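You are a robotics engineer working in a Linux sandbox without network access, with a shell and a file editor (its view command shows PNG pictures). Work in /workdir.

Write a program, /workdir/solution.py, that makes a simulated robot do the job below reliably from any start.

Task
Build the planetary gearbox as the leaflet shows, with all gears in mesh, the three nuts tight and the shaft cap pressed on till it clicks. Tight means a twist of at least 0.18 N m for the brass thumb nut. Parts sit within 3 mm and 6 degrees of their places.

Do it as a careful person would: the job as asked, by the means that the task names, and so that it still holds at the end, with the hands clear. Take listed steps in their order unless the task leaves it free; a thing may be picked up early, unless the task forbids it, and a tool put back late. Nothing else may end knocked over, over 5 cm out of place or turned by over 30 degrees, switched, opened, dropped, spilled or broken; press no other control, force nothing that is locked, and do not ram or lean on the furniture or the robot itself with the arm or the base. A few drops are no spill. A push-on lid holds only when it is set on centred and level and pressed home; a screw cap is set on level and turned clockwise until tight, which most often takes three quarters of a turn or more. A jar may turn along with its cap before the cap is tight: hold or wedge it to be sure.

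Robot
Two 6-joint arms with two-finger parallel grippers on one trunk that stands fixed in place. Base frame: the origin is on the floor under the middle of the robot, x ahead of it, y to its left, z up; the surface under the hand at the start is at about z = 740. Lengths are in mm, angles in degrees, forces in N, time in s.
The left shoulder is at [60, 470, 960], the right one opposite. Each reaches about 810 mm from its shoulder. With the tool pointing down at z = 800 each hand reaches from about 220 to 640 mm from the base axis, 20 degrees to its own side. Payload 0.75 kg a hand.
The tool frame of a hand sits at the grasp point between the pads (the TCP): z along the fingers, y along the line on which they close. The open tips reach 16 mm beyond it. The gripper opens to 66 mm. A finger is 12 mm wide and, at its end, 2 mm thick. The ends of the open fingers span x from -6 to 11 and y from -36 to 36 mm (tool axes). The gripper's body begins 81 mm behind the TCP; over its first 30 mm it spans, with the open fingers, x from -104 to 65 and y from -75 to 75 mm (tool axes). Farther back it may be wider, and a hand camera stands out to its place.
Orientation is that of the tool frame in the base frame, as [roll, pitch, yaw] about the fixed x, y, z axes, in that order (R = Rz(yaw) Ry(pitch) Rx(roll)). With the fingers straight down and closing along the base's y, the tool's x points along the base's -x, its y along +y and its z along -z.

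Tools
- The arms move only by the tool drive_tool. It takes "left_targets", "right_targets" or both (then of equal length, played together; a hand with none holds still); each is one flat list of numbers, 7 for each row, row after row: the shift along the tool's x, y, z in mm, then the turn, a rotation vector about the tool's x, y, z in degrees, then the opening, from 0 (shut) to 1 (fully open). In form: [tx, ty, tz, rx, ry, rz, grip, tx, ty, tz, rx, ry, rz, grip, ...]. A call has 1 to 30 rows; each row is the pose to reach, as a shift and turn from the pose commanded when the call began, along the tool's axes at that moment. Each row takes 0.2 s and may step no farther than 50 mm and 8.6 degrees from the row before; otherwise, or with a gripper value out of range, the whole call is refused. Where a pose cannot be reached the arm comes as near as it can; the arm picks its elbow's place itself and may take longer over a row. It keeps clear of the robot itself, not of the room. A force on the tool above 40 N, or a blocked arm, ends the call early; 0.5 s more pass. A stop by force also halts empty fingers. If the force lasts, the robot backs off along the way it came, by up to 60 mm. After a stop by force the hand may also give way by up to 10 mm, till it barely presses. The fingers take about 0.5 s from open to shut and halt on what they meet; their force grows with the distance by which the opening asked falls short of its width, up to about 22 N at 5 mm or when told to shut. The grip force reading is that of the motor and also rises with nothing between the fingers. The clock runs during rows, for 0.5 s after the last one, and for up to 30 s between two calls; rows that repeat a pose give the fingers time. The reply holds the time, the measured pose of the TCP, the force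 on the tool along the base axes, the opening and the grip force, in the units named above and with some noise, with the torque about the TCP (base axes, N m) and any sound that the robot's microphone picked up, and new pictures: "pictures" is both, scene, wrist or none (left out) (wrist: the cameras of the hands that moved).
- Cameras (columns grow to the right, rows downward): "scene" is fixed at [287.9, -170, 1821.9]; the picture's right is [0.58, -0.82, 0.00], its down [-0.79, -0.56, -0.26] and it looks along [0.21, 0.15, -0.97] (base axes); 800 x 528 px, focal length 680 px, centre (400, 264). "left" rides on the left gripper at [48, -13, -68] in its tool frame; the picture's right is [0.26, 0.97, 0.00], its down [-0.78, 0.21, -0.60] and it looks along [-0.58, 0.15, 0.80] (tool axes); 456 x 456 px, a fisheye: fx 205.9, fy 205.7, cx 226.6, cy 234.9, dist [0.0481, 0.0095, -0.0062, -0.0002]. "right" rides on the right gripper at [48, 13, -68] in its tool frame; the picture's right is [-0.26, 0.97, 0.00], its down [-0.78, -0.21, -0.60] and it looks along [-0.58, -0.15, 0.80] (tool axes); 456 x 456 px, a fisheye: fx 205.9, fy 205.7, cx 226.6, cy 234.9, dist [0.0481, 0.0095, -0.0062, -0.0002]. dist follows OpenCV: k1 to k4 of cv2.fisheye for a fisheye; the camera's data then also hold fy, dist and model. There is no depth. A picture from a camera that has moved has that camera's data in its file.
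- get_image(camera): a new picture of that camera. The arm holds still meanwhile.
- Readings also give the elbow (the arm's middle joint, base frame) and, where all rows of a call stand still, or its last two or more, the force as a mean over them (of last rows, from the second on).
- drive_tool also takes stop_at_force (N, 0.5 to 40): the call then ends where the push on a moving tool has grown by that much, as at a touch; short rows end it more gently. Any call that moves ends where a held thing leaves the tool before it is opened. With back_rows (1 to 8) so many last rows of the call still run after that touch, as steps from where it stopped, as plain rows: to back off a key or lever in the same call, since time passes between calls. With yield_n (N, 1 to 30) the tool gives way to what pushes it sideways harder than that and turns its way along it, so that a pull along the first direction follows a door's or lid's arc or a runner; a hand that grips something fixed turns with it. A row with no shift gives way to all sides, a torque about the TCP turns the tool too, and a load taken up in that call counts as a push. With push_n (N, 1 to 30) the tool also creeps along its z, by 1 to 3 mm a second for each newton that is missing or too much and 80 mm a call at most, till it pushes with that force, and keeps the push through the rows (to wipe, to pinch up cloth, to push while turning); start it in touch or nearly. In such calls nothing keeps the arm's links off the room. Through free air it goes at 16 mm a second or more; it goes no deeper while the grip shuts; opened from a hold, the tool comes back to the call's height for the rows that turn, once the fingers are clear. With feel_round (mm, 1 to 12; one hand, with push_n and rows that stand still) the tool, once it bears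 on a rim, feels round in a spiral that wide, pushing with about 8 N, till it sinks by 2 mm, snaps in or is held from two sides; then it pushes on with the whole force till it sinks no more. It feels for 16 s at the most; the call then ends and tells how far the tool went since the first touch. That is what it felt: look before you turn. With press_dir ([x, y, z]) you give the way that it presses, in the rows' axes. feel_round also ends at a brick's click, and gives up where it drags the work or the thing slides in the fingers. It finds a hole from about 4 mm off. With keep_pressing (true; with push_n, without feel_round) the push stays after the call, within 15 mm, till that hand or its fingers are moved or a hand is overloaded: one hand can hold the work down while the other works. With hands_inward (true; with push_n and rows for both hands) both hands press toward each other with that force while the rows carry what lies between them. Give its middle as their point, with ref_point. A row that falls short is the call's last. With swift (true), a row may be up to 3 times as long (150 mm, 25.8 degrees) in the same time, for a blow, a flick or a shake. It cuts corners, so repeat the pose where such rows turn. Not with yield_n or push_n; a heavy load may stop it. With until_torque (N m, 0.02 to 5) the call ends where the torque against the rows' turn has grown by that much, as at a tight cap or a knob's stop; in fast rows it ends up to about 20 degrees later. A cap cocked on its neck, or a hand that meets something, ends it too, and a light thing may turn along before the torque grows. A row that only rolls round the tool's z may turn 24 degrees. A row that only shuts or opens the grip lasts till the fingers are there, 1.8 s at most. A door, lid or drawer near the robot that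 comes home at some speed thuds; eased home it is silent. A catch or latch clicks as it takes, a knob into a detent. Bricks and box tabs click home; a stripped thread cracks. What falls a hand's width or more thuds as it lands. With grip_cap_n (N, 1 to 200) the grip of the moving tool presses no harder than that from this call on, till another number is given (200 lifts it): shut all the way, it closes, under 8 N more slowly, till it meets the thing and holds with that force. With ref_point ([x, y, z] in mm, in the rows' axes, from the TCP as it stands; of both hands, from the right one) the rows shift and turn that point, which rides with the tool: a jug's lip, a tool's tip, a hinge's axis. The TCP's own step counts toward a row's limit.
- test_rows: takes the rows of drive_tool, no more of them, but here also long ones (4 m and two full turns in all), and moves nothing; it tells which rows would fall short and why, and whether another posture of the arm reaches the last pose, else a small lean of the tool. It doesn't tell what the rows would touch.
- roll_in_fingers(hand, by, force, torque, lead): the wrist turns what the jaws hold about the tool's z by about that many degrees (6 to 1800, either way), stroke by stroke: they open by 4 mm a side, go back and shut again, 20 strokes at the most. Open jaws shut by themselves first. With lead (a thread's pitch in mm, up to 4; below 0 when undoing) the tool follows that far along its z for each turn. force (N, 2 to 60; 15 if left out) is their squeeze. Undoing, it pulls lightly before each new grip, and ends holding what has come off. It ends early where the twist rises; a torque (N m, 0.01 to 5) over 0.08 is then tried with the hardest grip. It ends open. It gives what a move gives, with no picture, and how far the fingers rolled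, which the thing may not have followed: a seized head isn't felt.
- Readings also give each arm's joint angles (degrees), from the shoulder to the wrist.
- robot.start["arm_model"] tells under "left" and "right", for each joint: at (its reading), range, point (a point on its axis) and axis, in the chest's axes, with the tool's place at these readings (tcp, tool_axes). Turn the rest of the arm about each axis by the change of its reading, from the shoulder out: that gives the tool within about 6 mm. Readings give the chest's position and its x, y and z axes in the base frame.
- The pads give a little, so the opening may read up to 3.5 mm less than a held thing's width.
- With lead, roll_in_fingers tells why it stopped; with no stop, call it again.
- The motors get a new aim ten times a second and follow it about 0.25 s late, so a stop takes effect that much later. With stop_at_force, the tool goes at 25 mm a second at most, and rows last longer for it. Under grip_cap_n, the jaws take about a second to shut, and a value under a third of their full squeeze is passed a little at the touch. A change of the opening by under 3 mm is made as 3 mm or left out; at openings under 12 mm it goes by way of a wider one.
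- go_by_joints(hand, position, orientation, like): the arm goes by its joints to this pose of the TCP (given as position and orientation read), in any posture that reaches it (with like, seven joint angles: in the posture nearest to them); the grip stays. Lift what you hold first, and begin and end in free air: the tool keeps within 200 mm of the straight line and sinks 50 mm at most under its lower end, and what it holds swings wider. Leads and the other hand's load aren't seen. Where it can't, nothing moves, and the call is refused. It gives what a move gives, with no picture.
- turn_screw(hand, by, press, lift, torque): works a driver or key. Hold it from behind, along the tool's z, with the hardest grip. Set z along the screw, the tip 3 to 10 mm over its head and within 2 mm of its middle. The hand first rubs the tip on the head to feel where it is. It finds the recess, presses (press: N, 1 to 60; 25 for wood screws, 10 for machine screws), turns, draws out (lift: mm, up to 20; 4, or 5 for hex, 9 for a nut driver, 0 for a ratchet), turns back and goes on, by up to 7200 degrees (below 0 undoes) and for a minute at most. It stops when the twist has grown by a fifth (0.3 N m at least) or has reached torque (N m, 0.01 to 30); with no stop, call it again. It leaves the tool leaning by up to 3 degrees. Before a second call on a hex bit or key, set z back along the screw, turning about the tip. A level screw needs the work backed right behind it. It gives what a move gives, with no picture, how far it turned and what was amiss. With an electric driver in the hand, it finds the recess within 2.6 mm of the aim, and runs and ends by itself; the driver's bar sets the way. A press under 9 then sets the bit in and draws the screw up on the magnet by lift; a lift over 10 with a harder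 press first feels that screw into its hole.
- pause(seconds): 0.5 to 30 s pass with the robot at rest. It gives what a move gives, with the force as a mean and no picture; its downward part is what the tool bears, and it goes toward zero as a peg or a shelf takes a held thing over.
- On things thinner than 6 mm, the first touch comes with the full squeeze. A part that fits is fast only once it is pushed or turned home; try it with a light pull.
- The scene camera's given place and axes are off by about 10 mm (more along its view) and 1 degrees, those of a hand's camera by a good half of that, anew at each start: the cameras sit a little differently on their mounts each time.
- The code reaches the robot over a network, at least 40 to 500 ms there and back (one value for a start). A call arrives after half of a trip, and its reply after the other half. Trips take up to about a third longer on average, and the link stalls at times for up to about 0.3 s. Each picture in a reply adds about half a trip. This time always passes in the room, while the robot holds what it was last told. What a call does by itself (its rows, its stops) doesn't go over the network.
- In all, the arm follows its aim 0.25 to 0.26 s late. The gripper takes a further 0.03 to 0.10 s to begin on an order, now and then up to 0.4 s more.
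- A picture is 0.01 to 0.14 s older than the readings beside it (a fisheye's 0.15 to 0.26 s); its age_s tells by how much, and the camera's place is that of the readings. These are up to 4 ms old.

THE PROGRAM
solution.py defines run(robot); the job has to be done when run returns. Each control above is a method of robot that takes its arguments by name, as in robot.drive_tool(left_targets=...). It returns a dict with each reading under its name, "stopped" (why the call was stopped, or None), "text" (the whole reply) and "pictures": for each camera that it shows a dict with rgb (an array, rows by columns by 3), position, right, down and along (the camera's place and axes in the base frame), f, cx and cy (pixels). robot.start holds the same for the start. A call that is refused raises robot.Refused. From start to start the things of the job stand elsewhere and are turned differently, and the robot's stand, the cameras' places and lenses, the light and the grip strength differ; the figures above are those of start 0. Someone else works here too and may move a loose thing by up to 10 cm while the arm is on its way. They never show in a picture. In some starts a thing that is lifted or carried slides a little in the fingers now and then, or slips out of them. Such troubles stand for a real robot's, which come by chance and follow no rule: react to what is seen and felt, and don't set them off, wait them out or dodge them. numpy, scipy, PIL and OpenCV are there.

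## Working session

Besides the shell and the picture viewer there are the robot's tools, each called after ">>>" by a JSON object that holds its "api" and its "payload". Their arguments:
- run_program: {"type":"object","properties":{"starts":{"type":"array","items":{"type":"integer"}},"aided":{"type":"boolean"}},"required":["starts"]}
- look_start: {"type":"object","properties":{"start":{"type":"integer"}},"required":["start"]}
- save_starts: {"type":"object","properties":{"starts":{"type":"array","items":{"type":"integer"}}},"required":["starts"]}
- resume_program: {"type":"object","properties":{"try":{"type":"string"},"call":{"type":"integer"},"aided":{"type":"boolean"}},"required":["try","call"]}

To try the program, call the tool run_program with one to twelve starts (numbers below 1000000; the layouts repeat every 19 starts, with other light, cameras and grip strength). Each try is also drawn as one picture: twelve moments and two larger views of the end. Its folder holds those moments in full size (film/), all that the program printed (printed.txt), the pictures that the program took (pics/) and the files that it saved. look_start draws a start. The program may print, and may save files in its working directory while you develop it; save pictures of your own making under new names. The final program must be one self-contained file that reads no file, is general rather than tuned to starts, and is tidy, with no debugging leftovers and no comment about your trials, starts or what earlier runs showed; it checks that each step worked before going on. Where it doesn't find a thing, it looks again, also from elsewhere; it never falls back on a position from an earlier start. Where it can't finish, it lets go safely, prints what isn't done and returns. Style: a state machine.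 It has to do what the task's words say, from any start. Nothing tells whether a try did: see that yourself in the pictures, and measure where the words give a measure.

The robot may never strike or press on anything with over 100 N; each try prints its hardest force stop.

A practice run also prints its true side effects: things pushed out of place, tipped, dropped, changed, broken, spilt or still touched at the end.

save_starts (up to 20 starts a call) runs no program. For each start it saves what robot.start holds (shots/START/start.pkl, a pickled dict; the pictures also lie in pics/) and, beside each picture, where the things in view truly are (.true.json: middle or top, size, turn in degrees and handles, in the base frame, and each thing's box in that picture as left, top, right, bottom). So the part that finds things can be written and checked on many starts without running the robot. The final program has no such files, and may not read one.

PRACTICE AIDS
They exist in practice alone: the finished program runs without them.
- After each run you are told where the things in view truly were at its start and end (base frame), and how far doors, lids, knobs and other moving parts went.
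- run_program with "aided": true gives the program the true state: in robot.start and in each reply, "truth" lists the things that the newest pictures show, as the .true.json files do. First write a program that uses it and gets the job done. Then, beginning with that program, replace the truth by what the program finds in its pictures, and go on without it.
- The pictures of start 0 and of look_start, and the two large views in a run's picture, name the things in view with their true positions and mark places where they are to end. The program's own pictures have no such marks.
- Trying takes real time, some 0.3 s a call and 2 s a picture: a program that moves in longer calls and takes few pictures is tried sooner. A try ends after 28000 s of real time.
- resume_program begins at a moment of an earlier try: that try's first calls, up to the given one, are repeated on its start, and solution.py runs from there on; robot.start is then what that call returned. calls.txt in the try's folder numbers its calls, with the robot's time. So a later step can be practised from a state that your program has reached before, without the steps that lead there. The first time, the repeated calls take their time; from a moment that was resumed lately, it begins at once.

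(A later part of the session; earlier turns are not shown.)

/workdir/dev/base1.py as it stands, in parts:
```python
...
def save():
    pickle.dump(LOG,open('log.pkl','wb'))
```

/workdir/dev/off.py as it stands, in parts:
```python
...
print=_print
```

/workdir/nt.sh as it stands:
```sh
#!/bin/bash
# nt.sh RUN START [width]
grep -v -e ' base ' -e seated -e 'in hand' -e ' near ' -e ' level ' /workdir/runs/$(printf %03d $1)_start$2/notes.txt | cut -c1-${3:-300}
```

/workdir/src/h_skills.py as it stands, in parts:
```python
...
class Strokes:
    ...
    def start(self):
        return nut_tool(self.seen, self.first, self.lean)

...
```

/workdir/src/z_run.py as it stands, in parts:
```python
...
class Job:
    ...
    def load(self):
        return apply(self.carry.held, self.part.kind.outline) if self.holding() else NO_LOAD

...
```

```bash
cd /workdir; cat dev/off.py dev/show.py dev/harness.py; ls runs/057_start44 | head -30
```

```text
import sys,pickle,time,glob,os
sys.path.insert(0,'/workdir/dev')
for f in sorted(glob.glob('/workdir/src/[a-z]_*.py'))+['/workdir/dev/harness.py']: exec(compile(open(f).read(),f,'exec'))
exec(open('/workdir/dev/lib.py').read().split("'exec'))\n",1)[1])
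exec(open('/workdir/dev/sv.py').read().split("\n",1)[1])
def rundir(run): return glob.glob('/workdir/runs/%03d_start%s'%(int(run.split(':')[0]),run.split(':')[1]))[0]
def cps(run): return sorted(glob.glob(rundir(run)+'/cp_*'),key=lambda f:int(f.split('cp_')[1].split('_')[0]))
def cp(run,n): return restore(glob.glob(rundir(run)+'/cp_%s*'%(n if isinstance(n,str) else '%d_'%n))[0],None)
def flushnotes():
    print('\n'.join(NOTES)); NOTES.clear()
print=_print
# show.py run:start cols scale crop(0=full) n1 n2 n3-n4 ...
from lib import *
a=sys.argv; L=[e for e in load(a[1]) if e['kind']=='shot']; ims=[]
for t in a[5:]:
    lo,hi=(map(int,t.split('-')) if '-' in t else (int(t),int(t)))
    for e in L:
        if lo<=e['n']<=hi:
            s=as_shot(e); h=int(a[4])
            ims.append(draw(s,[] if os.environ.get('RAW') else e['marks'],float(a[3]),(apply(s.tool,[3,0,10.]),h) if h else None,text=e['n']))
mont(ims,'/workdir/v/a.png',int(a[2]),1)


# ---------------- development harness ----------------
import gzip, pickle, os, time, traceback
np.set_printoptions(precision=2, suppress=True, linewidth=200)
LOG = []
NOTES = []


def note(*a):
    NOTES.append('%4d ' % Spy.calls + ' '.join(str(np.round(x, 2)) if isinstance(x, (float, np.ndarray, np.floating)) else str(x) for x in a))


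class Spy:
    calls = 0
    truth = None

    def __init__(self, robot):
        self.robot = robot
        self.start = robot.start
        self.Refused = robot.Refused
        Spy.truth = robot.start.get('truth')

    def __getattr__(self, name):
        if name.startswith('__'):
        def call(**k):
            r = getattr(self.robot, name)(**k)
            Spy.calls += 1
            if r.get('truth'):
                Spy.truth = r['truth']
            LOG.append(dict(kind='call', n=Spy.calls, name=name, k=k, r={a: b for a, b in r.items() if a != 'pictures'}))
            return r
        return call


_shot = Hand.shot


def settle_entry(e):
    e['marks'] = [apply(m[1], edges_in_view(e['shot'], *m)[:, :3]).astype(np.float32) if isinstance(m, tuple) else m for m in e['marks']]
    del e['shot']


def _logged(self, reply=None):
    s = _shot(self, reply)
    s.n = Spy.calls
    LOG.append(dict(kind='shot', n=Spy.calls, side=self.side, jpg=cv2.imencode('.jpg', s.rgb.astype(np.uint8), [cv2.IMWRITE_JPEG_QUALITY, 97, cv2.IMWRITE_JPEG_SAMPLING_FACTOR, cv2.IMWRITE_JPEG_SAMPLING_FACTOR_444])[1], joints=s.joints, gap=s.gap,
                    camera=s.camera, mount=s.mount, truth=Spy.truth, marks=[], shot=s))
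    s.marks = LOG[-1]['marks']
    for e in [e for e in LOG if 'shot' in e][:-24]:
        settle_entry(e)
    return s


Hand.shot = _logged


def checkpoint(name, state):
    hands = [h for h in (state.values() if isinstance(state, dict) else vars(state).values()) if isinstance(h, Hand)]
    for h in (state.get('hands', []) if isinstance(state, dict) else getattr(state, 'hands', [])):
        hands.append(h)

    class P(pickle.Pickler):
        def persistent_id(self, o):
            if isinstance(o, Spy):
                return 'robot'
            if isinstance(o, Lens):
                return 'lens'
            if isinstance(o, Seat):
                return 'seat %d' % SEATS.index(o)
            if isinstance(o, Kind):
                return 'class ' + [k for k, v in globals().items() if v is o][0]
            if isinstance(o, type) and o.__name__ in globals() and globals()[o.__name__] is o and o.__module__ == __name__:
                return 'class ' + o.__name__
    with gzip.open(f'cp_{name}.pkl', 'wb', 1) as f:
        P(f).dump((Spy.calls, state))


def restore(path, robot):
    lens = Lens(pickle.load(open('/workdir/shots/0/start.pkl', 'rb'))['pictures']['left'])

    class U(pickle.Unpickler):
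        def persistent_load(self, i):
            return robot if i == 'robot' else lens if i == 'lens' else SEATS[int(i[5:])] if i.startswith('seat') else globals()[i[6:]]
    Spy.calls, state = U((gzip.open if open(path, 'rb').read(2) == b'\x1f\x8b' else open)(path, 'rb')).load()
    return state


def truths(name):
    th = Spy.truth['things'] if isinstance(Spy.truth, dict) else Spy.truth
    return [t for t in th if name in t['name']]


STOP_AT = 99
MAX_SETBACKS = 99
_print = print


def print(*a):
    note('PRINT', *a)


class Enough(Exception):
    pass


def dev_hook(job, state):
    name = state.__name__
    if name in ('choose', 'tighten', 'press_cap', 'search', 'finish', 'survey', 'hover', 'check', 'locate'):
        checkpoint(f'{Spy.calls}_{name}', job)
        flush()
    if name == 'choose' and job.step >= STOP_AT or job.setbacks > MAX_SETBACKS:
        checkpoint(f'{Spy.calls}_end_{name}', job)
        raise Enough()


def flush():
    open('notes.txt', 'w').write('\n'.join(NOTES) + '\n')


def main(robot):
    job = Job(robot)
    job.run(job.calibrate)


def run(robot):
    t0 = time.time()
    try:
        main(Spy(robot))
    except Enough:
        pass
    except Exception:
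        NOTES.append(traceback.format_exc())
        _print(traceback.format_exc()[-600:])
    for e in LOG:
        if 'shot' in e:
            settle_entry(e)
    pickle.dump(LOG, open('log.pkl', 'wb'))
    open('notes.txt', 'w').write('\n'.join(NOTES) + '\n')
    _print([l for l in NOTES if '==' in l][-1:], sum('!!' in l for l in NOTES), 'setbacks', 'calls', Spy.calls, 'real', round(time.time() - t0), 'cpu', round(time.process_time()))
calls.txt
cp_106_hover.pkl
cp_134_check.pkl
cp_137_choose.pkl
cp_137_locate.pkl
cp_149_hover.pkl
cp_180_check.pkl
cp_183_choose.pkl
cp_183_locate.pkl
cp_197_hover.pkl
cp_207_check.pkl
cp_210_choose.pkl
cp_210_locate.pkl
cp_235_locate.pkl
cp_256_hover.pkl
cp_299_check.pkl
cp_302_choose.pkl
cp_302_locate.pkl
cp_318_hover.pkl
cp_335_check.pkl
cp_338_choose.pkl
cp_338_locate.pkl
cp_348_hover.pkl
cp_35_survey.pkl
cp_379_check.pkl
cp_382_choose.pkl
cp_382_locate.pkl
cp_395_hover.pkl
cp_410_check.pkl
cp_413_choose.pkl
```

```bash
cd /workdir; ./nt.sh 57 44 220 | sed -n '/^ 5[2-9][0-9] /p;/^ 6[0-9][0-9] /p' | head -60; cd dev; cat > t44.py <<'E'
from off import *
L=[e for e in load('57:44') if e['kind']=='call']
for e in L[:13]+L[545:560]:
    r=e['r']; print(e['n'], list(e['k'].keys()), len(list(e['k'].values())[0])//7, r['left_position'], r['left_orientation'], r['left_joint angles'], r['left_elbow'], r['left_force'], r['stopped'])
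E
python3 t44.py; ls ../runs/057_start44/film ../runs/057_start44/*.png ../runs/*.png 2>/dev/null | head -30
```

```text
 523   beside -0.1
 524   gripped -0.1 38.0
 526 == hover 10 right t 1009.3
 529 == insert 10 right t 1016.2
 544   lowered to 3.5 owed 5.2: 18.0(-0.9 -1.2) 14.0(0.6 1.0) 11.1(1.9 1.1) 9.3(-0.5 1.0) 8.3(-1.0 0.5) 6.8(-1.5 -0.2) J 6.5(-0.8 -1.6) J 5.3(1.0 -0.0) 5.5(-0.7 -0.4) J 4.9(0.7 -0.5) J 3.6(0.5 -0.4) J 4.4(-0.8 -0.4) J 3.
 546 == check 10 right t 1038.1
 549   result [ 0.09 -0.22 -0.7 ] lean 0.5 yaw -24.33 0.91 342
 549 == advance 10 right t 1044.2
 549 == choose 11 right t 1044.2
 549 == locate 11 right t 1044.2
 551 PRINT ring gear: stopped in row 7 (left hand): the force on the tool passed its limit at 40 N (the readings are from after the stop)
 551 !! stopped in row 7 (left hand): the force on the tool passed its limit at 40 N (the readings are from after the stop)
 551 == recover 11 left t 1051.2
 551 == locate 11 left t 1051.2
 552 PRINT ring gear: stopped in row 2 (left hand): the arm was blocked (forearm on something outside)
 552 !! stopped in row 2 (left hand): the arm was blocked (forearm on something outside)
 552 == recover 11 left t 1053.0
 552 == locate 11 left t 1053.0
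 553 PRINT ring gear: stopped in row 2 (left hand): the arm was blocked (forearm on something outside)
 553 !! stopped in row 2 (left hand): the arm was blocked (forearm on something outside)
 553 == recover 11 left t 1054.4
 553 == locate 11 left t 1054.4
 554 PRINT ring gear: stopped in row 2 (left hand): the arm was blocked (forearm on something outside)
 554 !! stopped in row 2 (left hand): the arm was blocked (forearm on something outside)
 554 == recover 11 left t 1056.0
 554 == locate 11 left t 1056.0
 555 PRINT ring gear: stopped in row 2 (left hand): the arm was blocked (forearm on something outside)
 555 !! stopped in row 2 (left hand): the arm was blocked (forearm on something outside)
 555 == recover 11 left t 1057.4
 555 == locate 11 left t 1057.4
 556 PRINT ring gear: stopped in row 2 (left hand): the arm was blocked (forearm on something outside)
 556 !! stopped in row 2 (left hand): the arm was blocked (forearm on something outside)
 556 == recover 11 left t 1058.9
 556 == locate 11 left t 1058.9
 557 PRINT ring gear: stopped in row 2 (left hand): the arm was blocked (forearm on something outside)
 557 !! stopped in row 2 (left hand): the arm was blocked (forearm on something outside)
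 557 == recover 11 left t 1060.4
1 ['left_targets'] 4 [326.3, 847.6, 997.7] [-178.1, -1.3, -179.9] [-54.8, 22.7, 0.0, 70.5, 0.0, 89.2, -54.7] [157.9, 609.0, 1213.9] [0.7, 1.0, -2.6] None
2 ['right_targets'] 4 [326.4, 847.7, 998.2] [-178.1, -1.3, -179.9] [-54.8, 22.7, 0.0, 70.5, 0.0, 89.2, -54.7] [157.9, 609.0, 1213.9] [0.5, -0.5, -3.4] None
3 ['left_targets'] 15 [268.1, 782.6, 1045.2] [-178.4, -2.0, -177.6] [-56.0, 4.8, 0.0, 87.0, -0.7, 90.7, -53.6] [107.1, 539.9, 1254.1] [-2.8, -5.0, -2.0] stopped in row 4 (left hand): the force on the tool passed its limit at 40 N (the readings are from after the stop); the commanded pose is now the measured one
4 ['left_targets'] 4 [269.9, 783.4, 1078.3] [-178.5, -2.0, -177.7] [-55.8, 5.2, 0.0, 80.1, -0.7, 97.1, -53.6] [109.0, 541.9, 1253.0] [-3.5, -4.6, -2.1] None
5 ['right_targets'] 4 [270.1, 783.5, 1078.7] [-178.5, -2.0, -177.7] [-55.8, 5.3, 0.0, 80.0, -0.7, 97.1, -53.6] [109.0, 541.9, 1253.0] [-3.2, -4.0, -3.2] None
6 ['left_targets'] 13 [250.0, 778.2, 1079.0] [-179.0, -2.0, -174.6] [-57.8, 2.0, 0.0, 84.0, -1.1, 96.0, -52.5] [97.1, 529.0, 1258.0] [-3.8, -3.9, -2.6] stopped in row 3 (left hand): the force on the tool passed its limit at 40 N (the readings are from after the stop); the commanded pose is now the measured one
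7 ['left_targets'] 4 [255.6, 781.7, 1112.4] [-178.8, -2.0, -174.2] [-57.4, 4.1, 0.0, 74.9, -0.8, 103.2, -51.8] [103.9, 537.9, 1255.1] [-3.5, -4.9, -3.8] None
8 ['right_targets'] 4 [255.9, 781.9, 1113.3] [-178.8, -1.9, -174.2] [-57.4, 4.2, 0.0, 74.7, -0.8, 103.3, -51.8] [104.2, 539.0, 1255.0] [-3.3, -3.6, -3.4] None
9 ['left_targets'] 14 [184.2, 703.9, 1099.0] [-180.0, -1.5, -164.4] [-61.2, -16.7, 0.0, 100.2, -1.2, 97.6, -45.7] [45.9, 443.8, 1264.0] [-0.1, 0.6, 0.3] stopped in row 5 (left hand): the force on the tool passed its limit at 43 N (the readings are from after the stop); the commanded pose is now the measured one
10 ['left_targets'] 4 [184.4, 703.5, 1133.0] [-179.9, -1.5, -164.0] [-61.2, -15.7, 0.0, 92.6, -1.0, 104.2, -45.5] [49.1, 449.0, 1265.1] [-1.4, -2.1, -3.5] None
11 ['right_targets'] 4 [184.4, 703.6, 1133.5] [-179.9, -1.5, -164.0] [-61.2, -15.6, 0.0, 92.5, -1.0, 104.2, -45.5] [49.1, 449.0, 1265.1] [-0.5, -2.9, -3.5] None
12 ['left_targets'] 13 [165.8, 469.8, 1027.7] [179.6, 0.5, 134.1] [-0.1, -50.7, 0.0, 134.7, 0.1, 95.5, -46.0] [-135.1, 470.2, 1196.0] [0.1, 1.0, 1.0] None
13 ['left_targets'] 30 [321.7, 436.1, 1035.7] [-162.9, -8.4, -94.5] [0.4, -29.1, 0.0, 124.1, 9.9, 68.5, 84.8] [-34.0, 471.1, 1251.0] [2.0, -13.0, 6.0] None
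546 ['right_targets'] 4 [387.3, 455.5, 1020.1] [-177.4, -24.3, -25.9] [-3.1, -19.5, 0.0, 121.2, 11.1, 56.0, 147.1] [16.0, 467.9, 1262.9] [0.0, -0.2, -0.1] None
547 ['right_targets', 'pictures'] 6 [387.3, 455.6, 1020.1] [-177.4, -24.3, -25.8] [-3.1, -19.5, 0.0, 121.2, 11.1, 56.0, 147.1] [16.0, 467.9, 1262.9] [0.9, -0.5, -0.5] None
548 ['right_targets', 'pictures'] 6 [387.3, 455.6, 1020.1] [-177.4, -24.3, -25.8] [-3.1, -19.5, 0.0, 121.2, 11.1, 56.0, 147.1] [16.0, 467.9, 1262.9] [0.3, 0.7, 0.6] None
549 ['right_targets', 'pictures'] 9 [387.2, 455.6, 1020.1] [-177.4, -24.4, -25.8] [-3.1, -19.5, 0.0, 121.2, 11.1, 56.0, 147.1] [16.0, 467.9, 1262.9] [0.4, 0.4, 0.4] None
550 ['right_targets'] 13 [387.2, 455.6, 1020.2] [-177.4, -24.4, -25.8] [-3.1, -19.5, 0.0, 121.2, 11.1, 56.0, 147.2] [16.0, 467.9, 1262.9] [0.6, -0.2, 0.4] None
551 ['left_targets', 'pictures'] 14 [540.7, 420.3, 980.9] [-178.2, -29.4, -30.2] [0.8, 9.3, 0.0, 98.5, 17.2, 46.5, 141.9] [167.0, 469.0, 1246.0] [-2.5, 0.6, -1.0] stopped in row 7 (left hand): the force on the tool passed its limit at 40 N (the readings are from after the stop); the commanded pose is now the measured one
552 ['left_targets', 'pictures'] 10 [543.1, 419.1, 982.9] [-178.3, -30.5, -30.0] [0.8, 9.2, 0.0, 98.6, 18.0, 45.7, 141.6] [166.9, 469.3, 1247.0] [2.9, -0.4, 2.9] stopped in row 2 (left hand): the arm was blocked (forearm on something outside); the commanded pose is now the measured one
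553 ['left_targets', 'pictures'] 10 [543.9, 418.9, 982.8] [-178.2, -30.6, -30.1] [0.8, 9.2, 0.0, 98.6, 18.1, 45.4, 141.5] [167.0, 468.0, 1247.1] [1.9, 0.3, 1.1] stopped in row 2 (left hand): the arm was blocked (forearm on something outside); the commanded pose is now the measured one
554 ['left_targets', 'pictures'] 10 [545.4, 418.2, 983.5] [-178.3, -31.1, -30.0] [0.8, 9.4, 0.0, 98.5, 18.6, 45.1, 141.3] [168.0, 467.9, 1246.1] [-5.4, 0.1, -1.3] stopped in row 2 (left hand): the arm was blocked (forearm on something outside); the commanded pose is now the measured one
555 ['left_targets', 'pictures'] 10 [548.2, 415.6, 986.5] [-179.2, -32.2, -28.7] [0.8, 9.4, 0.0, 98.3, 19.8, 44.6, 141.5] [168.0, 467.9, 1246.1] [-7.3, 0.7, -0.7] stopped in row 2 (left hand): the arm was blocked (forearm on something outside); the commanded pose is now the measured one
556 ['left_targets', 'pictures'] 10 [551.1, 411.8, 989.7] [179.0, -33.6, -26.7] [0.8, 9.4, 0.0, 98.1, 21.7, 44.1, 141.9] [168.0, 467.9, 1246.1] [-8.0, -1.1, 0.9] stopped in row 2 (left hand): the arm was blocked (forearm on something outside); the commanded pose is now the measured one
557 ['left_targets', 'pictures'] 10 [551.9, 410.7, 991.0] [178.9, -34.1, -26.7] [0.8, 9.3, 0.1, 98.1, 22.2, 43.8, 141.6] [166.9, 467.9, 1246.1] [-1.8, -0.6, 0.0] stopped in row 2 (left hand): the arm was blocked (forearm on something outside); the commanded pose is now the measured one
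../runs/057_start44/film.png

../runs/057_start44/film:
00_0s.png
01_40s.png
02_79s.png
03_125s.png
04_186s.png
05_259s.png
06_325s.png
07_454s.png
08_628s.png
09_782s.png
10_917s.png
11_1060s.png
```

```bash
cd /workdir; cat src/a_geom.py | sed -n 85,160p; cat src/e_plan.py
```

```text
    return float(np.linalg.norm(vector))


def unit(vector):
    return vector / (np.linalg.norm(vector, axis=-1, keepdims=True) + 1e-12)


def heading(vector):
    return float(np.degrees(np.arctan2(vector[1], vector[0])))


def toward(angle):
    """Level unit vectors with these headings."""
    angle = np.radians(angle)
    return np.stack([np.cos(angle), np.sin(angle), np.zeros_like(angle)], -1)


def levelled(frame):
    """The frame stood upright."""
    return pose(frame[:3, 3], turn(unit(np.cross(frame[:3, 2], UP)) * lean_of(frame)) @ frame[:3, :3])


def yaw_of(frame):
    return heading(levelled(frame)[:, 0])


def lean_of(frame):
    return float(np.degrees(np.arccos(np.clip(frame[2, 2], -1, 1))))


def tool_axes(azimuth, lean, camera_up=True):
    """Fingers leaning from straight down toward the azimuth, closing along a level line."""
    return about_z(azimuth) @ about_y(180 - lean) @ about_z(180 * camera_up)


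def forward(joints):
    """The tool's pose, seen from the shoulder."""
    upper = about_z(joints[0]) @ about_y(joints[1])
    fore = upper @ about_y(joints[2])
    tool = fore @ about_z(joints[3]) @ about_y(joints[4]) @ about_z(joints[5])
    return pose(upper @ UPPER_ARM + FOREARM * fore[:, 2] + WRIST_TO_TCP * tool[:, 2], tool)


def backward(tool):
    """The joints for tool poses seen from the shoulder; a straight elbow where it is too far."""
    x, y, z = np.moveaxis(tool[..., :3, 3] - WRIST_TO_TCP * tool[..., :3, 2], -1, 0)
    upper, crook = length(UPPER_ARM), np.arctan2(UPPER_ARM[0], UPPER_ARM[2])
    bend = np.arccos(np.clip((x * x + y * y + z * z - upper ** 2 - FOREARM ** 2) / (2 * upper * FOREARM), -1, 1))
    waist = np.arctan2(y, x)
    shoulder = np.arctan2(np.hypot(x, y), z) - np.arctan2(FOREARM * np.sin(bend), upper + FOREARM * np.cos(bend)) - crook
    pitch = (shoulder + bend + crook)[..., None]
    out = np.cos(waist)[..., None] * tool[..., 0, :3] + np.sin(waist)[..., None] * tool[..., 1, :3]
    aside = np.cos(waist)[..., None] * tool[..., 1, :3] - np.sin(waist)[..., None] * tool[..., 0, :3]
    across = np.cos(pitch) * out - np.sin(pitch) * tool[..., 2, :3]
    along = np.sin(pitch) * out + np.cos(pitch) * tool[..., 2, :3]
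    return np.degrees(np.stack([waist, shoulder, bend + crook, np.arctan2(aside[..., 2], across[..., 2]),
                                np.arccos(np.clip(along[..., 2], -1, 1)), np.arctan2(along[..., 1], -along[..., 0])], -1))


def joint_room(joints):
    """How far the joints stay inside their ranges (below 0: outside)."""
    return np.minimum(joints - JOINT_LOW, JOINT_HIGH - joints).min(-1)


def jacobian(joints, point=(0, 0, 0)):
    """Turn (degrees) and shift of a point of the tool per degree of each joint, seen from the shoulder."""
    upper = about_z(joints[0]) @ about_y(joints[1])
    fore = upper @ about_y(joints[2])
    tool = forward(joints)
    elbow = upper @ UPPER_ARM
    wrist = elbow + FOREARM * fore[:, 2]
    axes = np.array([UP, upper[:, 1], upper[:, 1], fore[:, 2], fore @ about_z(joints[3])[:, 1], tool[:3, 2]])
    arms = apply(tool, point) - np.array([0 * UP, 0 * UP, elbow, wrist, wrist, wrist])
    return np.vstack([axes.T, np.radians(np.cross(axes, arms)).T])


# --------------------------------------------------------------------------------------
# Choosing hands, holds and places
# --------------------------------------------------------------------------------------
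TAKING_ROOM, LEAVING_ROOM = 14.0, 7.0
RELAY_COST, NO_WAY_COST = 5.0, 40.0
FIRST_TURN, STROKE_GAP = 36.0, 42.0


class Carry:
    """A way to carry a part: the hand, its hold, where the part is to go, and whether that is only a place on the way."""

    def __init__(self, hand, hold, goal, cost):
        self.hand, self.hold, self.goal, self.cost = hand, hold, goal, cost
        self.held = self.taken = inverse(hold.tool)
        self.relay, self.source = False, None


def turned_goals(frame, period):
    """All poses in which a part that looks the same after this turn fills the frame."""
    return np.array([spun(frame, angle) for angle in np.arange(0.0, 359.0, period or 4.0)])


def posture(hand, tools):
    """What these poses cost: the arm's strain, an unhandy lean, a camera below the fingers, a slanting grip."""
    lean = np.degrees(np.arccos(np.clip(-tools[..., 2, 2], -1, 1)))
    return (hand.strain(tools) + ((lean - 36) / 17) ** 2 + (2.5 * np.maximum(0.25 - tools[..., 2, 0], 0)) ** 2
            + (tools[..., 2, 1] / 0.17) ** 2)


def crowding(tool, gap, drums, floor=TABLE):
    """What it costs that the gripper comes this near to the drums and the floor."""
    fingers, body = (apply(tool, points) for points in gripper_points(round(gap)))
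    room = min(fingers[:, 2].min() - floor + 5, body[:, 2].min() - min(BOARD, floor + 4) - 2, clearance(fingers, drums),
               clearance(fingers + 10 * UP, drums) - 3, clearance(body, drums) - 4)
    return 8.0 / room if room > 1.0 else 16.0 - 8.0 * room if room > -1.5 else np.inf


def ways_to_take(hand, part, drums):
    """(cost, hold) for the different ways in which this hand can take a part, the best first."""
    kind, kept = part.kind, {}
    floor = min(BOARD, apply(part.frame, kind.outline)[:, 2].min())
    drums, tools = np.vstack([drums, part.drums]), part.frame @ kind.tools
    costs = posture(hand, tools) + [hold.cost for hold in kind.holds] + sum(10 * (tools[:, :3, 1] @ line) ** 8 for line in part.failed_grips)
    sides = np.sign(hand.joints_for(tools)[:, 5])
    for index in np.argsort(costs)[:(costs < NO_WAY_COST).sum()]:
        hold = kind.holds[index]
        group = sides[index], hold.lean, hold.width, round(hold.azimuth % kind.period if kind.period else 0)
        least = kept.get(group, (np.inf,))[0]
        if costs[index] + 0.6 < least:
            cost = costs[index] + crowding(tools[index], hold.width + TAKING_ROOM, drums, floor)
            if cost < least:
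                kept[group] = cost, hold
    return sorted(kept.values(), key=lambda way: way[0])


def way_to_leave(hand, tool, width, goals, drums, side, twist=0.0, limit=NO_WAY_COST):
    """The cost and the goal at which a part is best let go, given the tool's pose in the part's frame.

    With twist, the hand must be able to turn the part on by that much.
    """
    ends = [goals @ pose(axes=about_z(angle)) @ tool for angle in {0.0, -twist}]
    sides = [np.sign(hand.joints_for(tools)[:, 5]) for tools in ends]
    costs = np.mean([posture(hand, tools) for tools in ends], 0) + 2.5 * (sides[0] != side)
    costs[sides[0] != sides[-1]] = np.inf
    best = limit, None
    for index in np.argsort(costs):
        if costs[index] + 0.3 >= best[0]:
            break
        cost = costs[index] + max(crowding(tools[index], width + LEAVING_ROOM, drums) for tools in ends)
        if cost < best[0]:
            best = cost, goals[index]
    return best


def best_carry(takings, part, goals, drums, twist=0.0, limit=NO_WAY_COST, seating=True):
    """The best way to bring a part to one of the goals, or None. takings holds each hand's ways to take it."""
    best = None
    for hand, ways in takings.items():
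        for cost, hold in ways:
            cost += seating * hold.wobble
            if cost >= limit:
                continue
            side = np.sign(hand.joints_for(part.frame @ hold.tool)[5])
            rest, goal = way_to_leave(hand, hold.tool, hold.width, goals, drums, side, twist, limit - cost)
            if goal is not None:
                best, limit = Carry(hand, hold, goal, cost + rest), cost + rest
    return best


def resting_poses(part, spot):
    """Poses in which a part can be laid down at a spot, each with all the poses that look like it."""
    kind = part.kind
    upright = [pose(spot + kind.depth * UP, about_z(angle)) for angle in np.arange(0.0, max(kind.period, 1), 30.0)]
    poses = [turned_goals(frame, kind.period if kind.period > 60 else 0) for frame in upright]
    if lean_of(part.frame) > 55:
        poses += [[pose(spot + kind.radius * UP, about_z(angle) @ part.frame[:3, :3]) @ pose(kind.depth / 2 * UP)]
                  for angle in np.arange(0.0, 360.0, 30.0)]
    return [np.array(frames) for frames in poses]


def plan_carry(hands, part, goals, drums, twist, rests):
    """The best way to bring a part to a goal, or to a resting pose from which the rest of the way is easier."""
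    takings = {hand: ways_to_take(hand, part, drums) for hand in hands}
    best = best_carry(takings, part, goals, drums, twist)
    least = min([ways[0][0] for ways in takings.values() if ways], default=np.inf) + RELAY_COST + 3
    for frames in rests:
        limit = best.cost if best else 2 * NO_WAY_COST
        if limit < least:
            break
        first = best_carry(takings, part, frames, drums, limit=min(NO_WAY_COST, limit - RELAY_COST - 2), seating=False)
        if first:
            resting = Part(part.kind, frames[0])
            second = best_carry({hand: ways_to_take(hand, resting, drums) for hand in hands}, resting, goals, drums, twist)
            first.cost += RELAY_COST + (second.cost if second else NO_WAY_COST + length(resting.place) / 20)
            if first.cost < limit:
                best, first.relay = first, True
    return best


def nut_tool(top, azimuth, lean):
    return pose(top) @ Hold(-6.5 * UP, azimuth, lean, 0.0).tool


def plan_strokes(hand, top, drums):
    """(cost, lean, first azimuth, last azimuth) of the best clockwise swing of this hand about a nut."""
    best = np.inf, None, None, None
    azimuths = hand.bearing_to(top) + np.arange(110.0, -111.0, -2.0)
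    for lean in LEANS:
        tools = np.array([nut_tool(top, azimuth, lean) for azimuth in azimuths])
        costs = posture(hand, tools)
        for index in np.flatnonzero(np.isfinite(costs)):
            costs[index] += crowding(tools[index], STROKE_GAP + 4, drums)
        costs[np.flatnonzero(abs(np.diff(hand.joints_for(tools)[:, 5])) > 90)] = np.inf
        for count in (24, 20, 16, 12):
            worst = np.lib.stride_tricks.sliding_window_view(costs, count).max(1) + 200 / count
            if worst.min() < best[0]:
                best = worst.min(), lean, azimuths[worst.argmin()], azimuths[worst.argmin() + count - 1]
    return best


def gripper_hull(tool, gap):
    fingers, body = gripper_points(round(gap))
    camera = [(x, y, -62) for x in (35, 65) for y in (-30, 0, 30)]
    return apply(tool, np.vstack([fingers[::5], camera, body, body - 35 * UP, body * (0.5, 0.5, 1) - 80 * UP]))


def plan_touch(hand, spots, drums, others=NO_LOAD):
    """(cost, tool) for pressing with shut fingers on the handiest of these spots, away from the other gripper's points."""
    tools = np.array([pose(spot - axes @ CORNER, axes) for spot in spots for swing in (-55, -35, -18, 18, 35, 55) for lean in LEANS[:-1]
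                      for axes in [tool_axes(hand.bearing_to(spot) + swing, lean)]])
    costs, best = hand.strain(tools) + ((1 + tools[:, 2, 2]) / 0.2) ** 2, (np.inf, None)
    for index in np.argsort(costs):
        if costs[index] + 0.3 >= best[0]:
            break
        apart = cdist(gripper_hull(tools[index], 3), others).min(initial=200.0)
        cost = costs[index] + crowding(tools[index], 3, drums) + (60 / (apart - 22) if apart > 24 else np.inf)
        if cost < best[0]:
            best = cost, tools[index]
    return best
```

View /workdir/runs/057_start44/film.png

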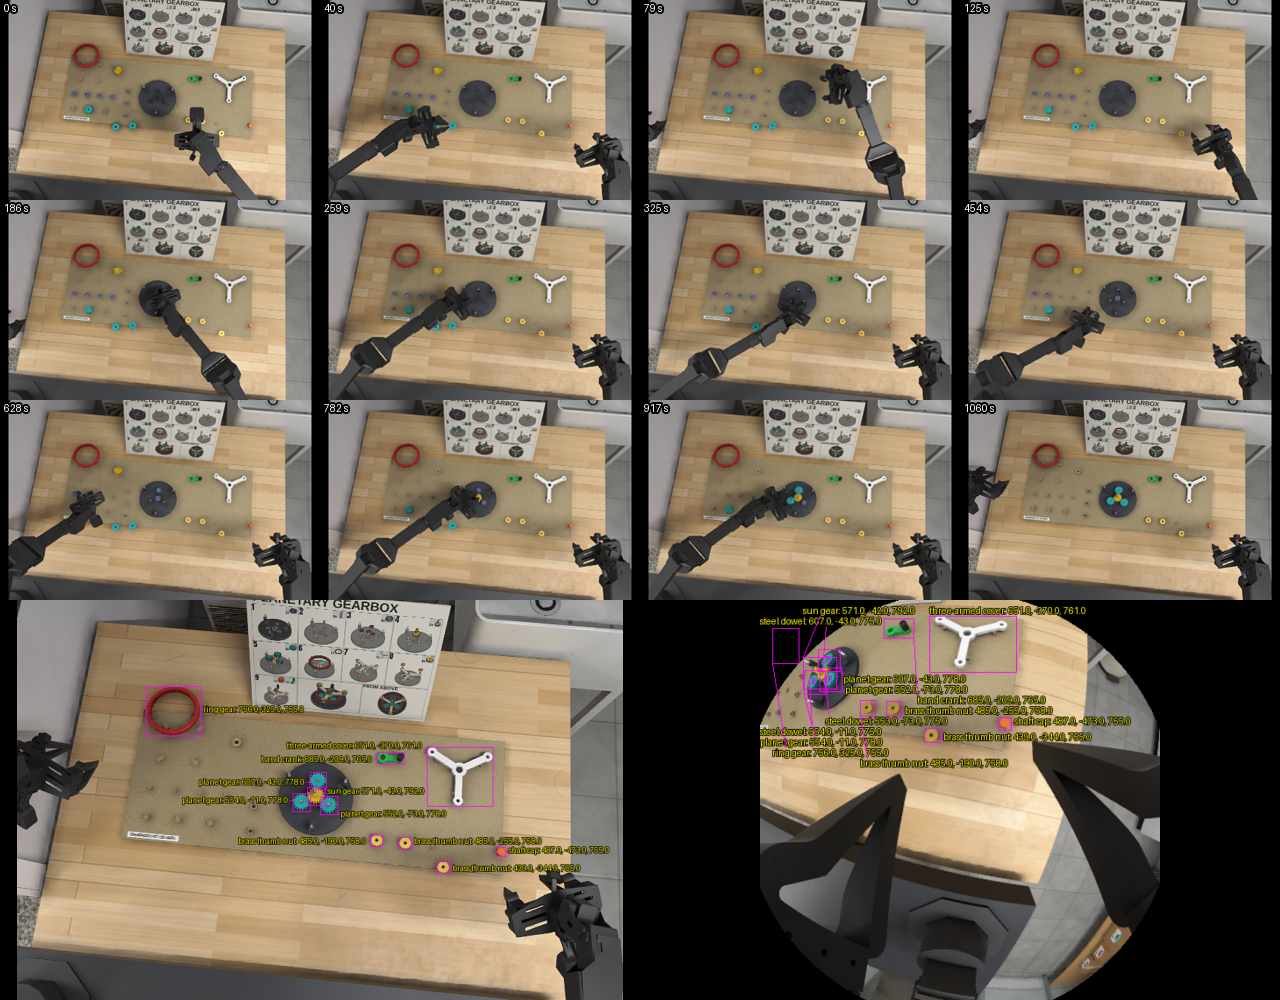

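```bash
cd /workdir; ls shots | tr '\n' ' '; ls shots/6 shots/6/pics 2>/dev/null; ls shots/44/pics runs/057_start44/pics 2>/dev/null | head; cat > dev/st.py <<'E'
import pickle,glob
for d in sorted(glob.glob('/workdir/shots/*/start.pkl'),key=lambda f:int(f.split('/')[3])):
    s=pickle.load(open(d,'rb')); n=int(d.split('/')[3])
    print(n,n%19,s['left_position'],s['left_joint angles'][:2],s['right_position'],s['right_joint angles'][:2],s['pictures']['scene']['position'])
E
python3 dev/st.py
```

```text
0 1 10 11 12 13 14 15 16 17 18 2 25 3 38 39 4 40 41 42 43 44 45 46 47 48 49 5 50 51 52 53 54 6 63 7 8 82 9 shots/6:
pics
start.pkl

shots/6/pics:
000_left.json
000_left.png
000_left.true.json
000_right.json
000_right.png
000_right.true.json
000_scene.json
000_scene.png
000_scene.true.json
runs/057_start44/pics:
000_left.json
000_left.png
000_right.json
000_right.png
000_scene.json
000_scene.png
022_left.json
022_left.png
023_left.json
0 0 [275.3, 88.9, 1057.2] [60.5, 16.8] [330.0, -126.7, 1051.6] [51.8, 16.4] [ 287.9 -170.  1821.9]
1 1 [396.0, 128.6, 958.3] [45.4, 26.5] [363.6, -205.6, 1028.9] [41.0, 9.2] [ 345.3 -117.3 1805.5]
2 2 [335.5, 111.1, 1008.4] [52.5, 19.8] [366.3, -201.2, 1030.4] [41.2, 10.2] [  -5.9  789.  1801.4]
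3 3 [333.8, 116.6, 1030.5] [52.2, 18.4] [323.8, -142.7, 1052.9] [51.1, 12.7] [ 215.7  317.9 1810.2]
4 4 [314.3, 162.3, 1061.9] [50.4, 8.6] [333.4, -115.1, 1001.6] [52.4, 18.9] [  42.4  734.8 1285.1]
5 5 [355.6, 286.3, 1071.4] [31.9, -1.4] [348.4, -49.7, 1014.1] [55.5, 33.9] [ 241.6  -77.7 1809.4]
6 6 [330.4, 125.7, 987.4] [51.9, 17.1] [420.8, -265.5, 1008.9] [29.5, 12.1] [ 283.5   -3.  1824.4]
7 7 [364.1, 204.5, 1033.8] [41.1, 9.4] [343.4, -77.4, 1029.8] [54.2, 27.3] [  17.4  828.  1889.2]
8 8 [270.7, 103.0, 1061.3] [60.1, 13.7] [321.5, -145.7, 1025.5] [51.1, 12.0] [ 243.1 -233.6 1773.1]
9 9 [330.8, 124.0, 997.7] [51.9, 17.2] [311.0, -168.2, 1051.9] [50.2, 7.1] [ 262.6 -104.3 1832.5]
10 10 [334.0, 114.6, 1012.2] [52.3, 19.0] [327.4, -132.1, 1048.8] [51.6, 15.0] [ 310.9 -659.1 1533.4]
11 11 [432.5, 302.5, 1029.2] [24.2, 10.6] [343.8, -75.4, 1024.1] [54.2, 27.6] [ 179.8  -30.2 1786.8]
12 12 [275.2, 91.5, 1066.3] [60.4, 16.5] [328.7, -127.7, 1017.8] [51.9, 16.0] [ 243.   -87.8 1844. ]
13 13 [376.7, 180.9, 987.1] [42.4, 15.3] [323.9, -141.2, 1011.6] [51.3, 13.3] [ 297.7 -108.1 1824.6]
14 14 [366.4, 199.9, 980.1] [41.4, 11.6] [344.4, -74.2, 1014.3] [54.3, 27.7] [ 255.9   16.8 1804. ]
15 15 [319.1, 152.5, 1040.8] [50.8, 10.7] [263.9, -119.1, 1085.3] [59.9, 10.3] [ 243.6 -159.  1823.3]
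16 16 [358.9, 214.6, 999.8] [40.5, 8.1] [280.0, -70.5, 1075.0] [61.1, 21.7] [  45.5  498.3 1621.6]
17 17 [334.4, 114.7, 1000.4] [52.3, 19.0] [368.8, -195.4, 1013.6] [41.7, 11.7] [ 117.5 -810.6 1100.7]
18 18 [273.5, 96.4, 1077.6] [60.3, 15.7] [272.5, -96.1, 1056.6] [60.4, 15.0] [ 294.9  -60.  1824.8]
25 6 [343.4, 81.5, 1010.6] [53.9, 26.2] [376.8, -178.7, 1007.3] [42.6, 15.2] [ 349.1 -177.9 1831. ]
38 0 [323.6, 142.8, 1022.9] [51.1, 13.0] [321.4, -147.2, 1040.2] [51.0, 11.8] [ 288.5   51.8 1835.7]
39 1 [277.7, 81.1, 1050.7] [60.8, 18.4] [314.9, -160.8, 1043.2] [50.4, 8.8] [ 257.6   54.9 1789.9]
40 2 [326.6, 136.1, 1023.2] [51.4, 14.3] [324.7, -139.7, 1016.9] [51.3, 13.6] [  24.1  732.6 1863.7]
41 3 [276.2, 87.6, 1069.2] [60.5, 17.4] [382.7, -165.7, 980.8] [43.3, 18.5] [ 207.   157.  1841.1]
42 4 [315.1, 159.9, 1043.2] [50.5, 9.0] [332.4, -117.8, 1017.9] [52.3, 18.0] [ 244.  -208.3 1785.1]
43 5 [361.7, 210.1, 997.4] [40.8, 9.2] [340.5, -91.6, 1016.7] [53.5, 23.8] [ 209.3  321.6 1781.4]
44 6 [326.9, 848.4, 964.1] [-54.8, 23.6] [363.5, -204.7, 981.6] [41.1, 10.6] [ 280.7  -89.4 1999.6]
45 7 [412.7, 266.4, 1006.8] [30.0, 10.6] [344.8, -67.7, 957.6] [54.7, 29.5] [-218.3  777.8 1776.6]
46 8 [377.0, 178.9, 1005.3] [42.6, 15.2] [375.8, -180.9, 1008.7] [42.5, 14.6] [  11.1  748.  1176. ]
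47 9 [324.4, 139.7, 1030.9] [51.3, 13.4] [329.1, -128.0, 1027.2] [51.8, 15.9] [ 193.7  559.3 1647.5]
48 10 [393.6, 136.7, 958.2] [44.9, 24.9] [317.1, -156.4, 1042.4] [50.7, 9.8] [ 280.9  -13.1 1847.4]
49 11 [363.8, 205.1, 1026.3] [41.1, 9.5] [279.1, -72.7, 1039.8] [61.1, 20.0] [ 278.1  398.  1787.4]
50 12 [272.2, 99.6, 1059.5] [60.2, 14.4] [370.7, -190.7, 1004.0] [41.9, 12.8] [ 222.1  242.1 1826.4]
51 13 [324.1, 143.6, 1058.0] [51.1, 12.8] [271.0, -100.7, 1075.2] [60.2, 14.3] [ 245.8  -90.2 1816. ]
52 14 [312.0, 166.8, 1051.0] [50.2, 7.6] [336.5, -106.2, 1008.0] [52.8, 20.6] [ 243.1  274.9 1789.8]
53 15 [333.7, 115.9, 1018.6] [52.3, 18.7] [311.9, -166.9, 1055.4] [50.3, 7.5] [ 271.   280.4 1783.7]
54 16 [348.5, 231.3, 1022.0] [39.6, 4.0] [282.8, -56.1, 1060.6] [61.7, 24.7] [ 307.2   65.3 1818.4]
63 6 [280.7, 70.3, 1073.2] [61.1, 21.7] [313.0, -164.2, 1068.6] [50.4, 8.2] [ 327.5 -123.  1832.8]
82 6 [275.9, 88.0, 1073.9] [60.5, 17.4] [407.3, -220.3, 1003.5] [35.7, 14.8] [ 318.3 -255.1 1806. ]
```

View /workdir/runs/057_start44/film/11_1060s.png

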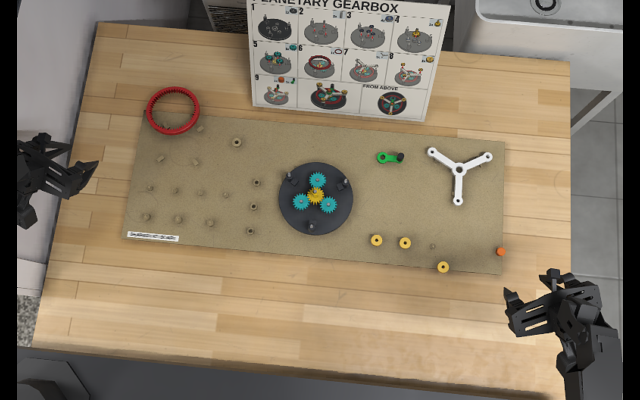

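```bash
cd /workdir; python3 - <<'E'
from PIL import Image
import glob
ims=[Image.open('shots/44/pics/000_scene.png').convert('RGB'),Image.open('shots/44/pics/000_left.png').convert('RGB')]
W=Image.new('RGB',(1256,528)); W.paste(ims[0],(0,0)); W.paste(ims[1],(800,0)); W.save('v/a.png')
ds=sorted(glob.glob('shots/*/pics/000_scene.png'),key=lambda f:int(f.split('/')[1]))
W=Image.new('RGB',(7*240,6*158))
from PIL import ImageDraw
for i,f in enumerate(ds):
    im=Image.open(f).convert('RGB').resize((240,158)); ImageDraw.Draw(im).text((3,3),f.split('/')[1],fill=(255,0,0)); W.paste(im,(i%7*240,i//7*158))
W.save('v/b.png')
E
```

```text
(no output)
```

View /workdir/v/a.png

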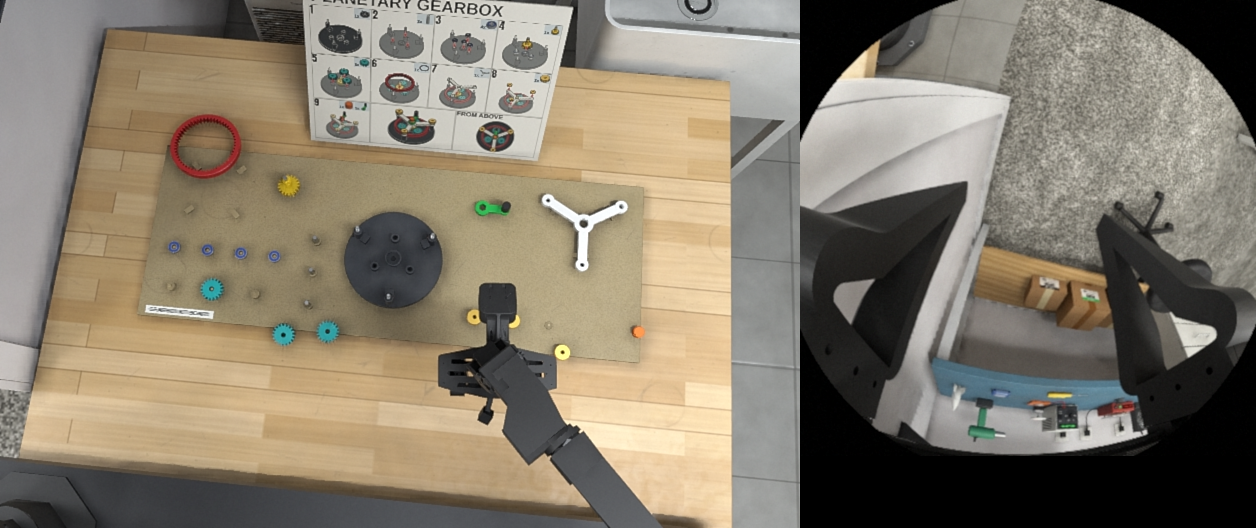

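View /workdir/v/b.png

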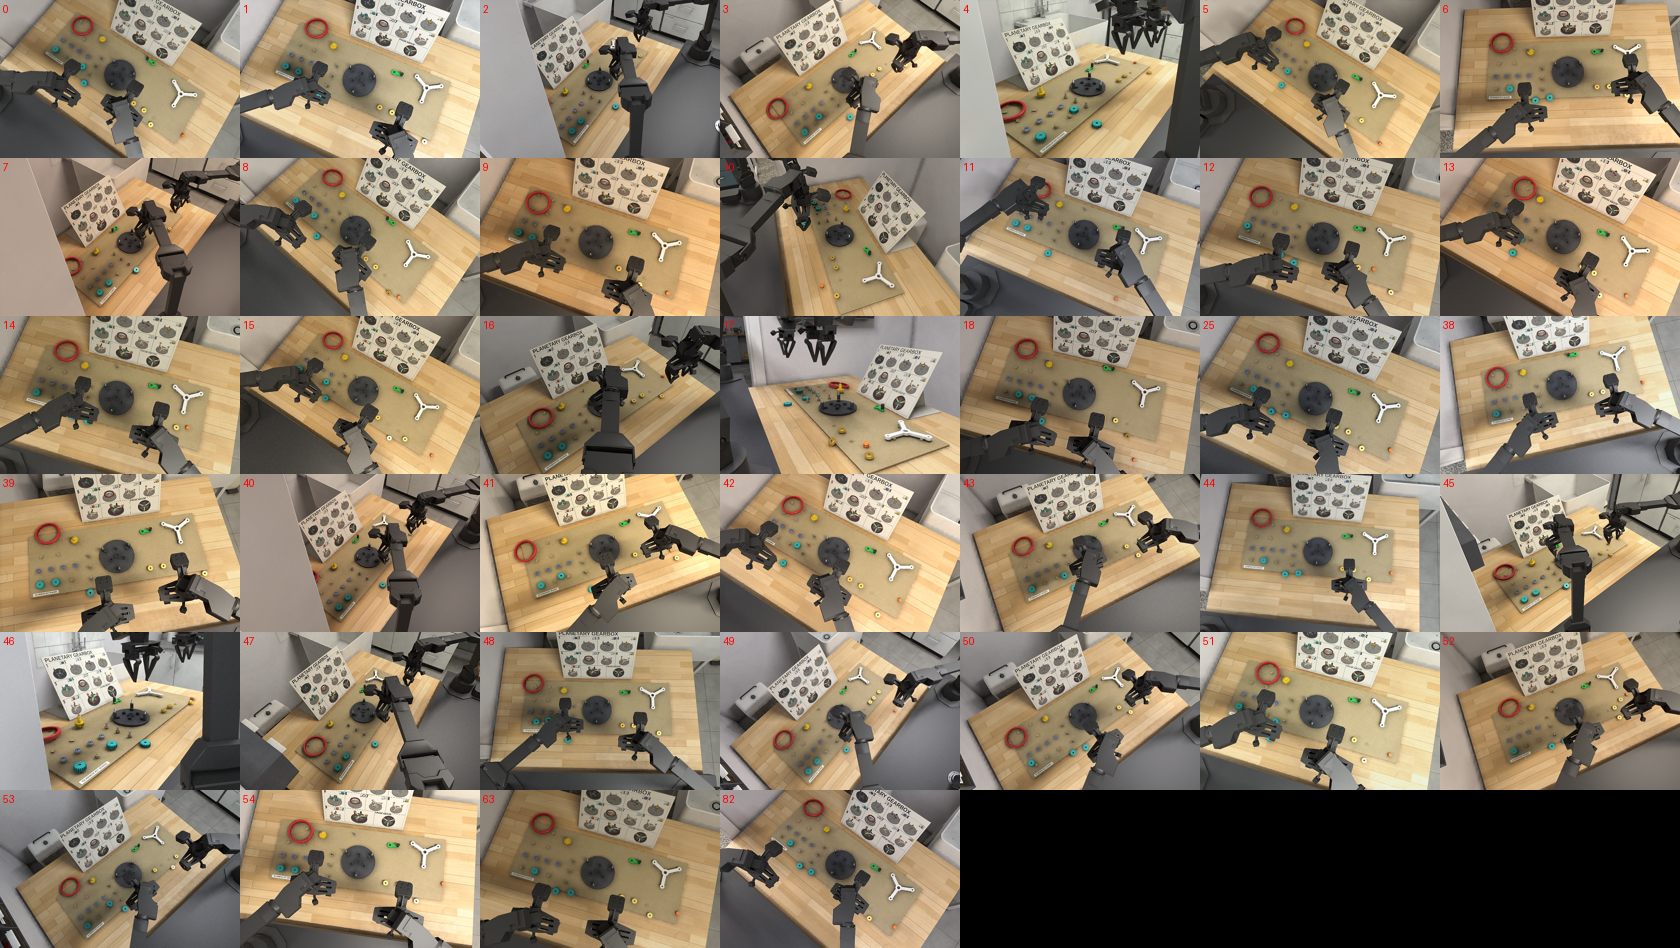

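```bash
cd /workdir; python3 - <<'E'
from PIL import Image
ims=[Image.open('shots/%d/pics/000_scene.png'%n).convert('RGB') for n in (17,10,40,45)]
W=Image.new('RGB',(1600,1056))
for i,im in enumerate(ims): W.paste(im,(i%2*800,i//2*528))
W.save('v/a.png')
E
```

```text
(no output)
```

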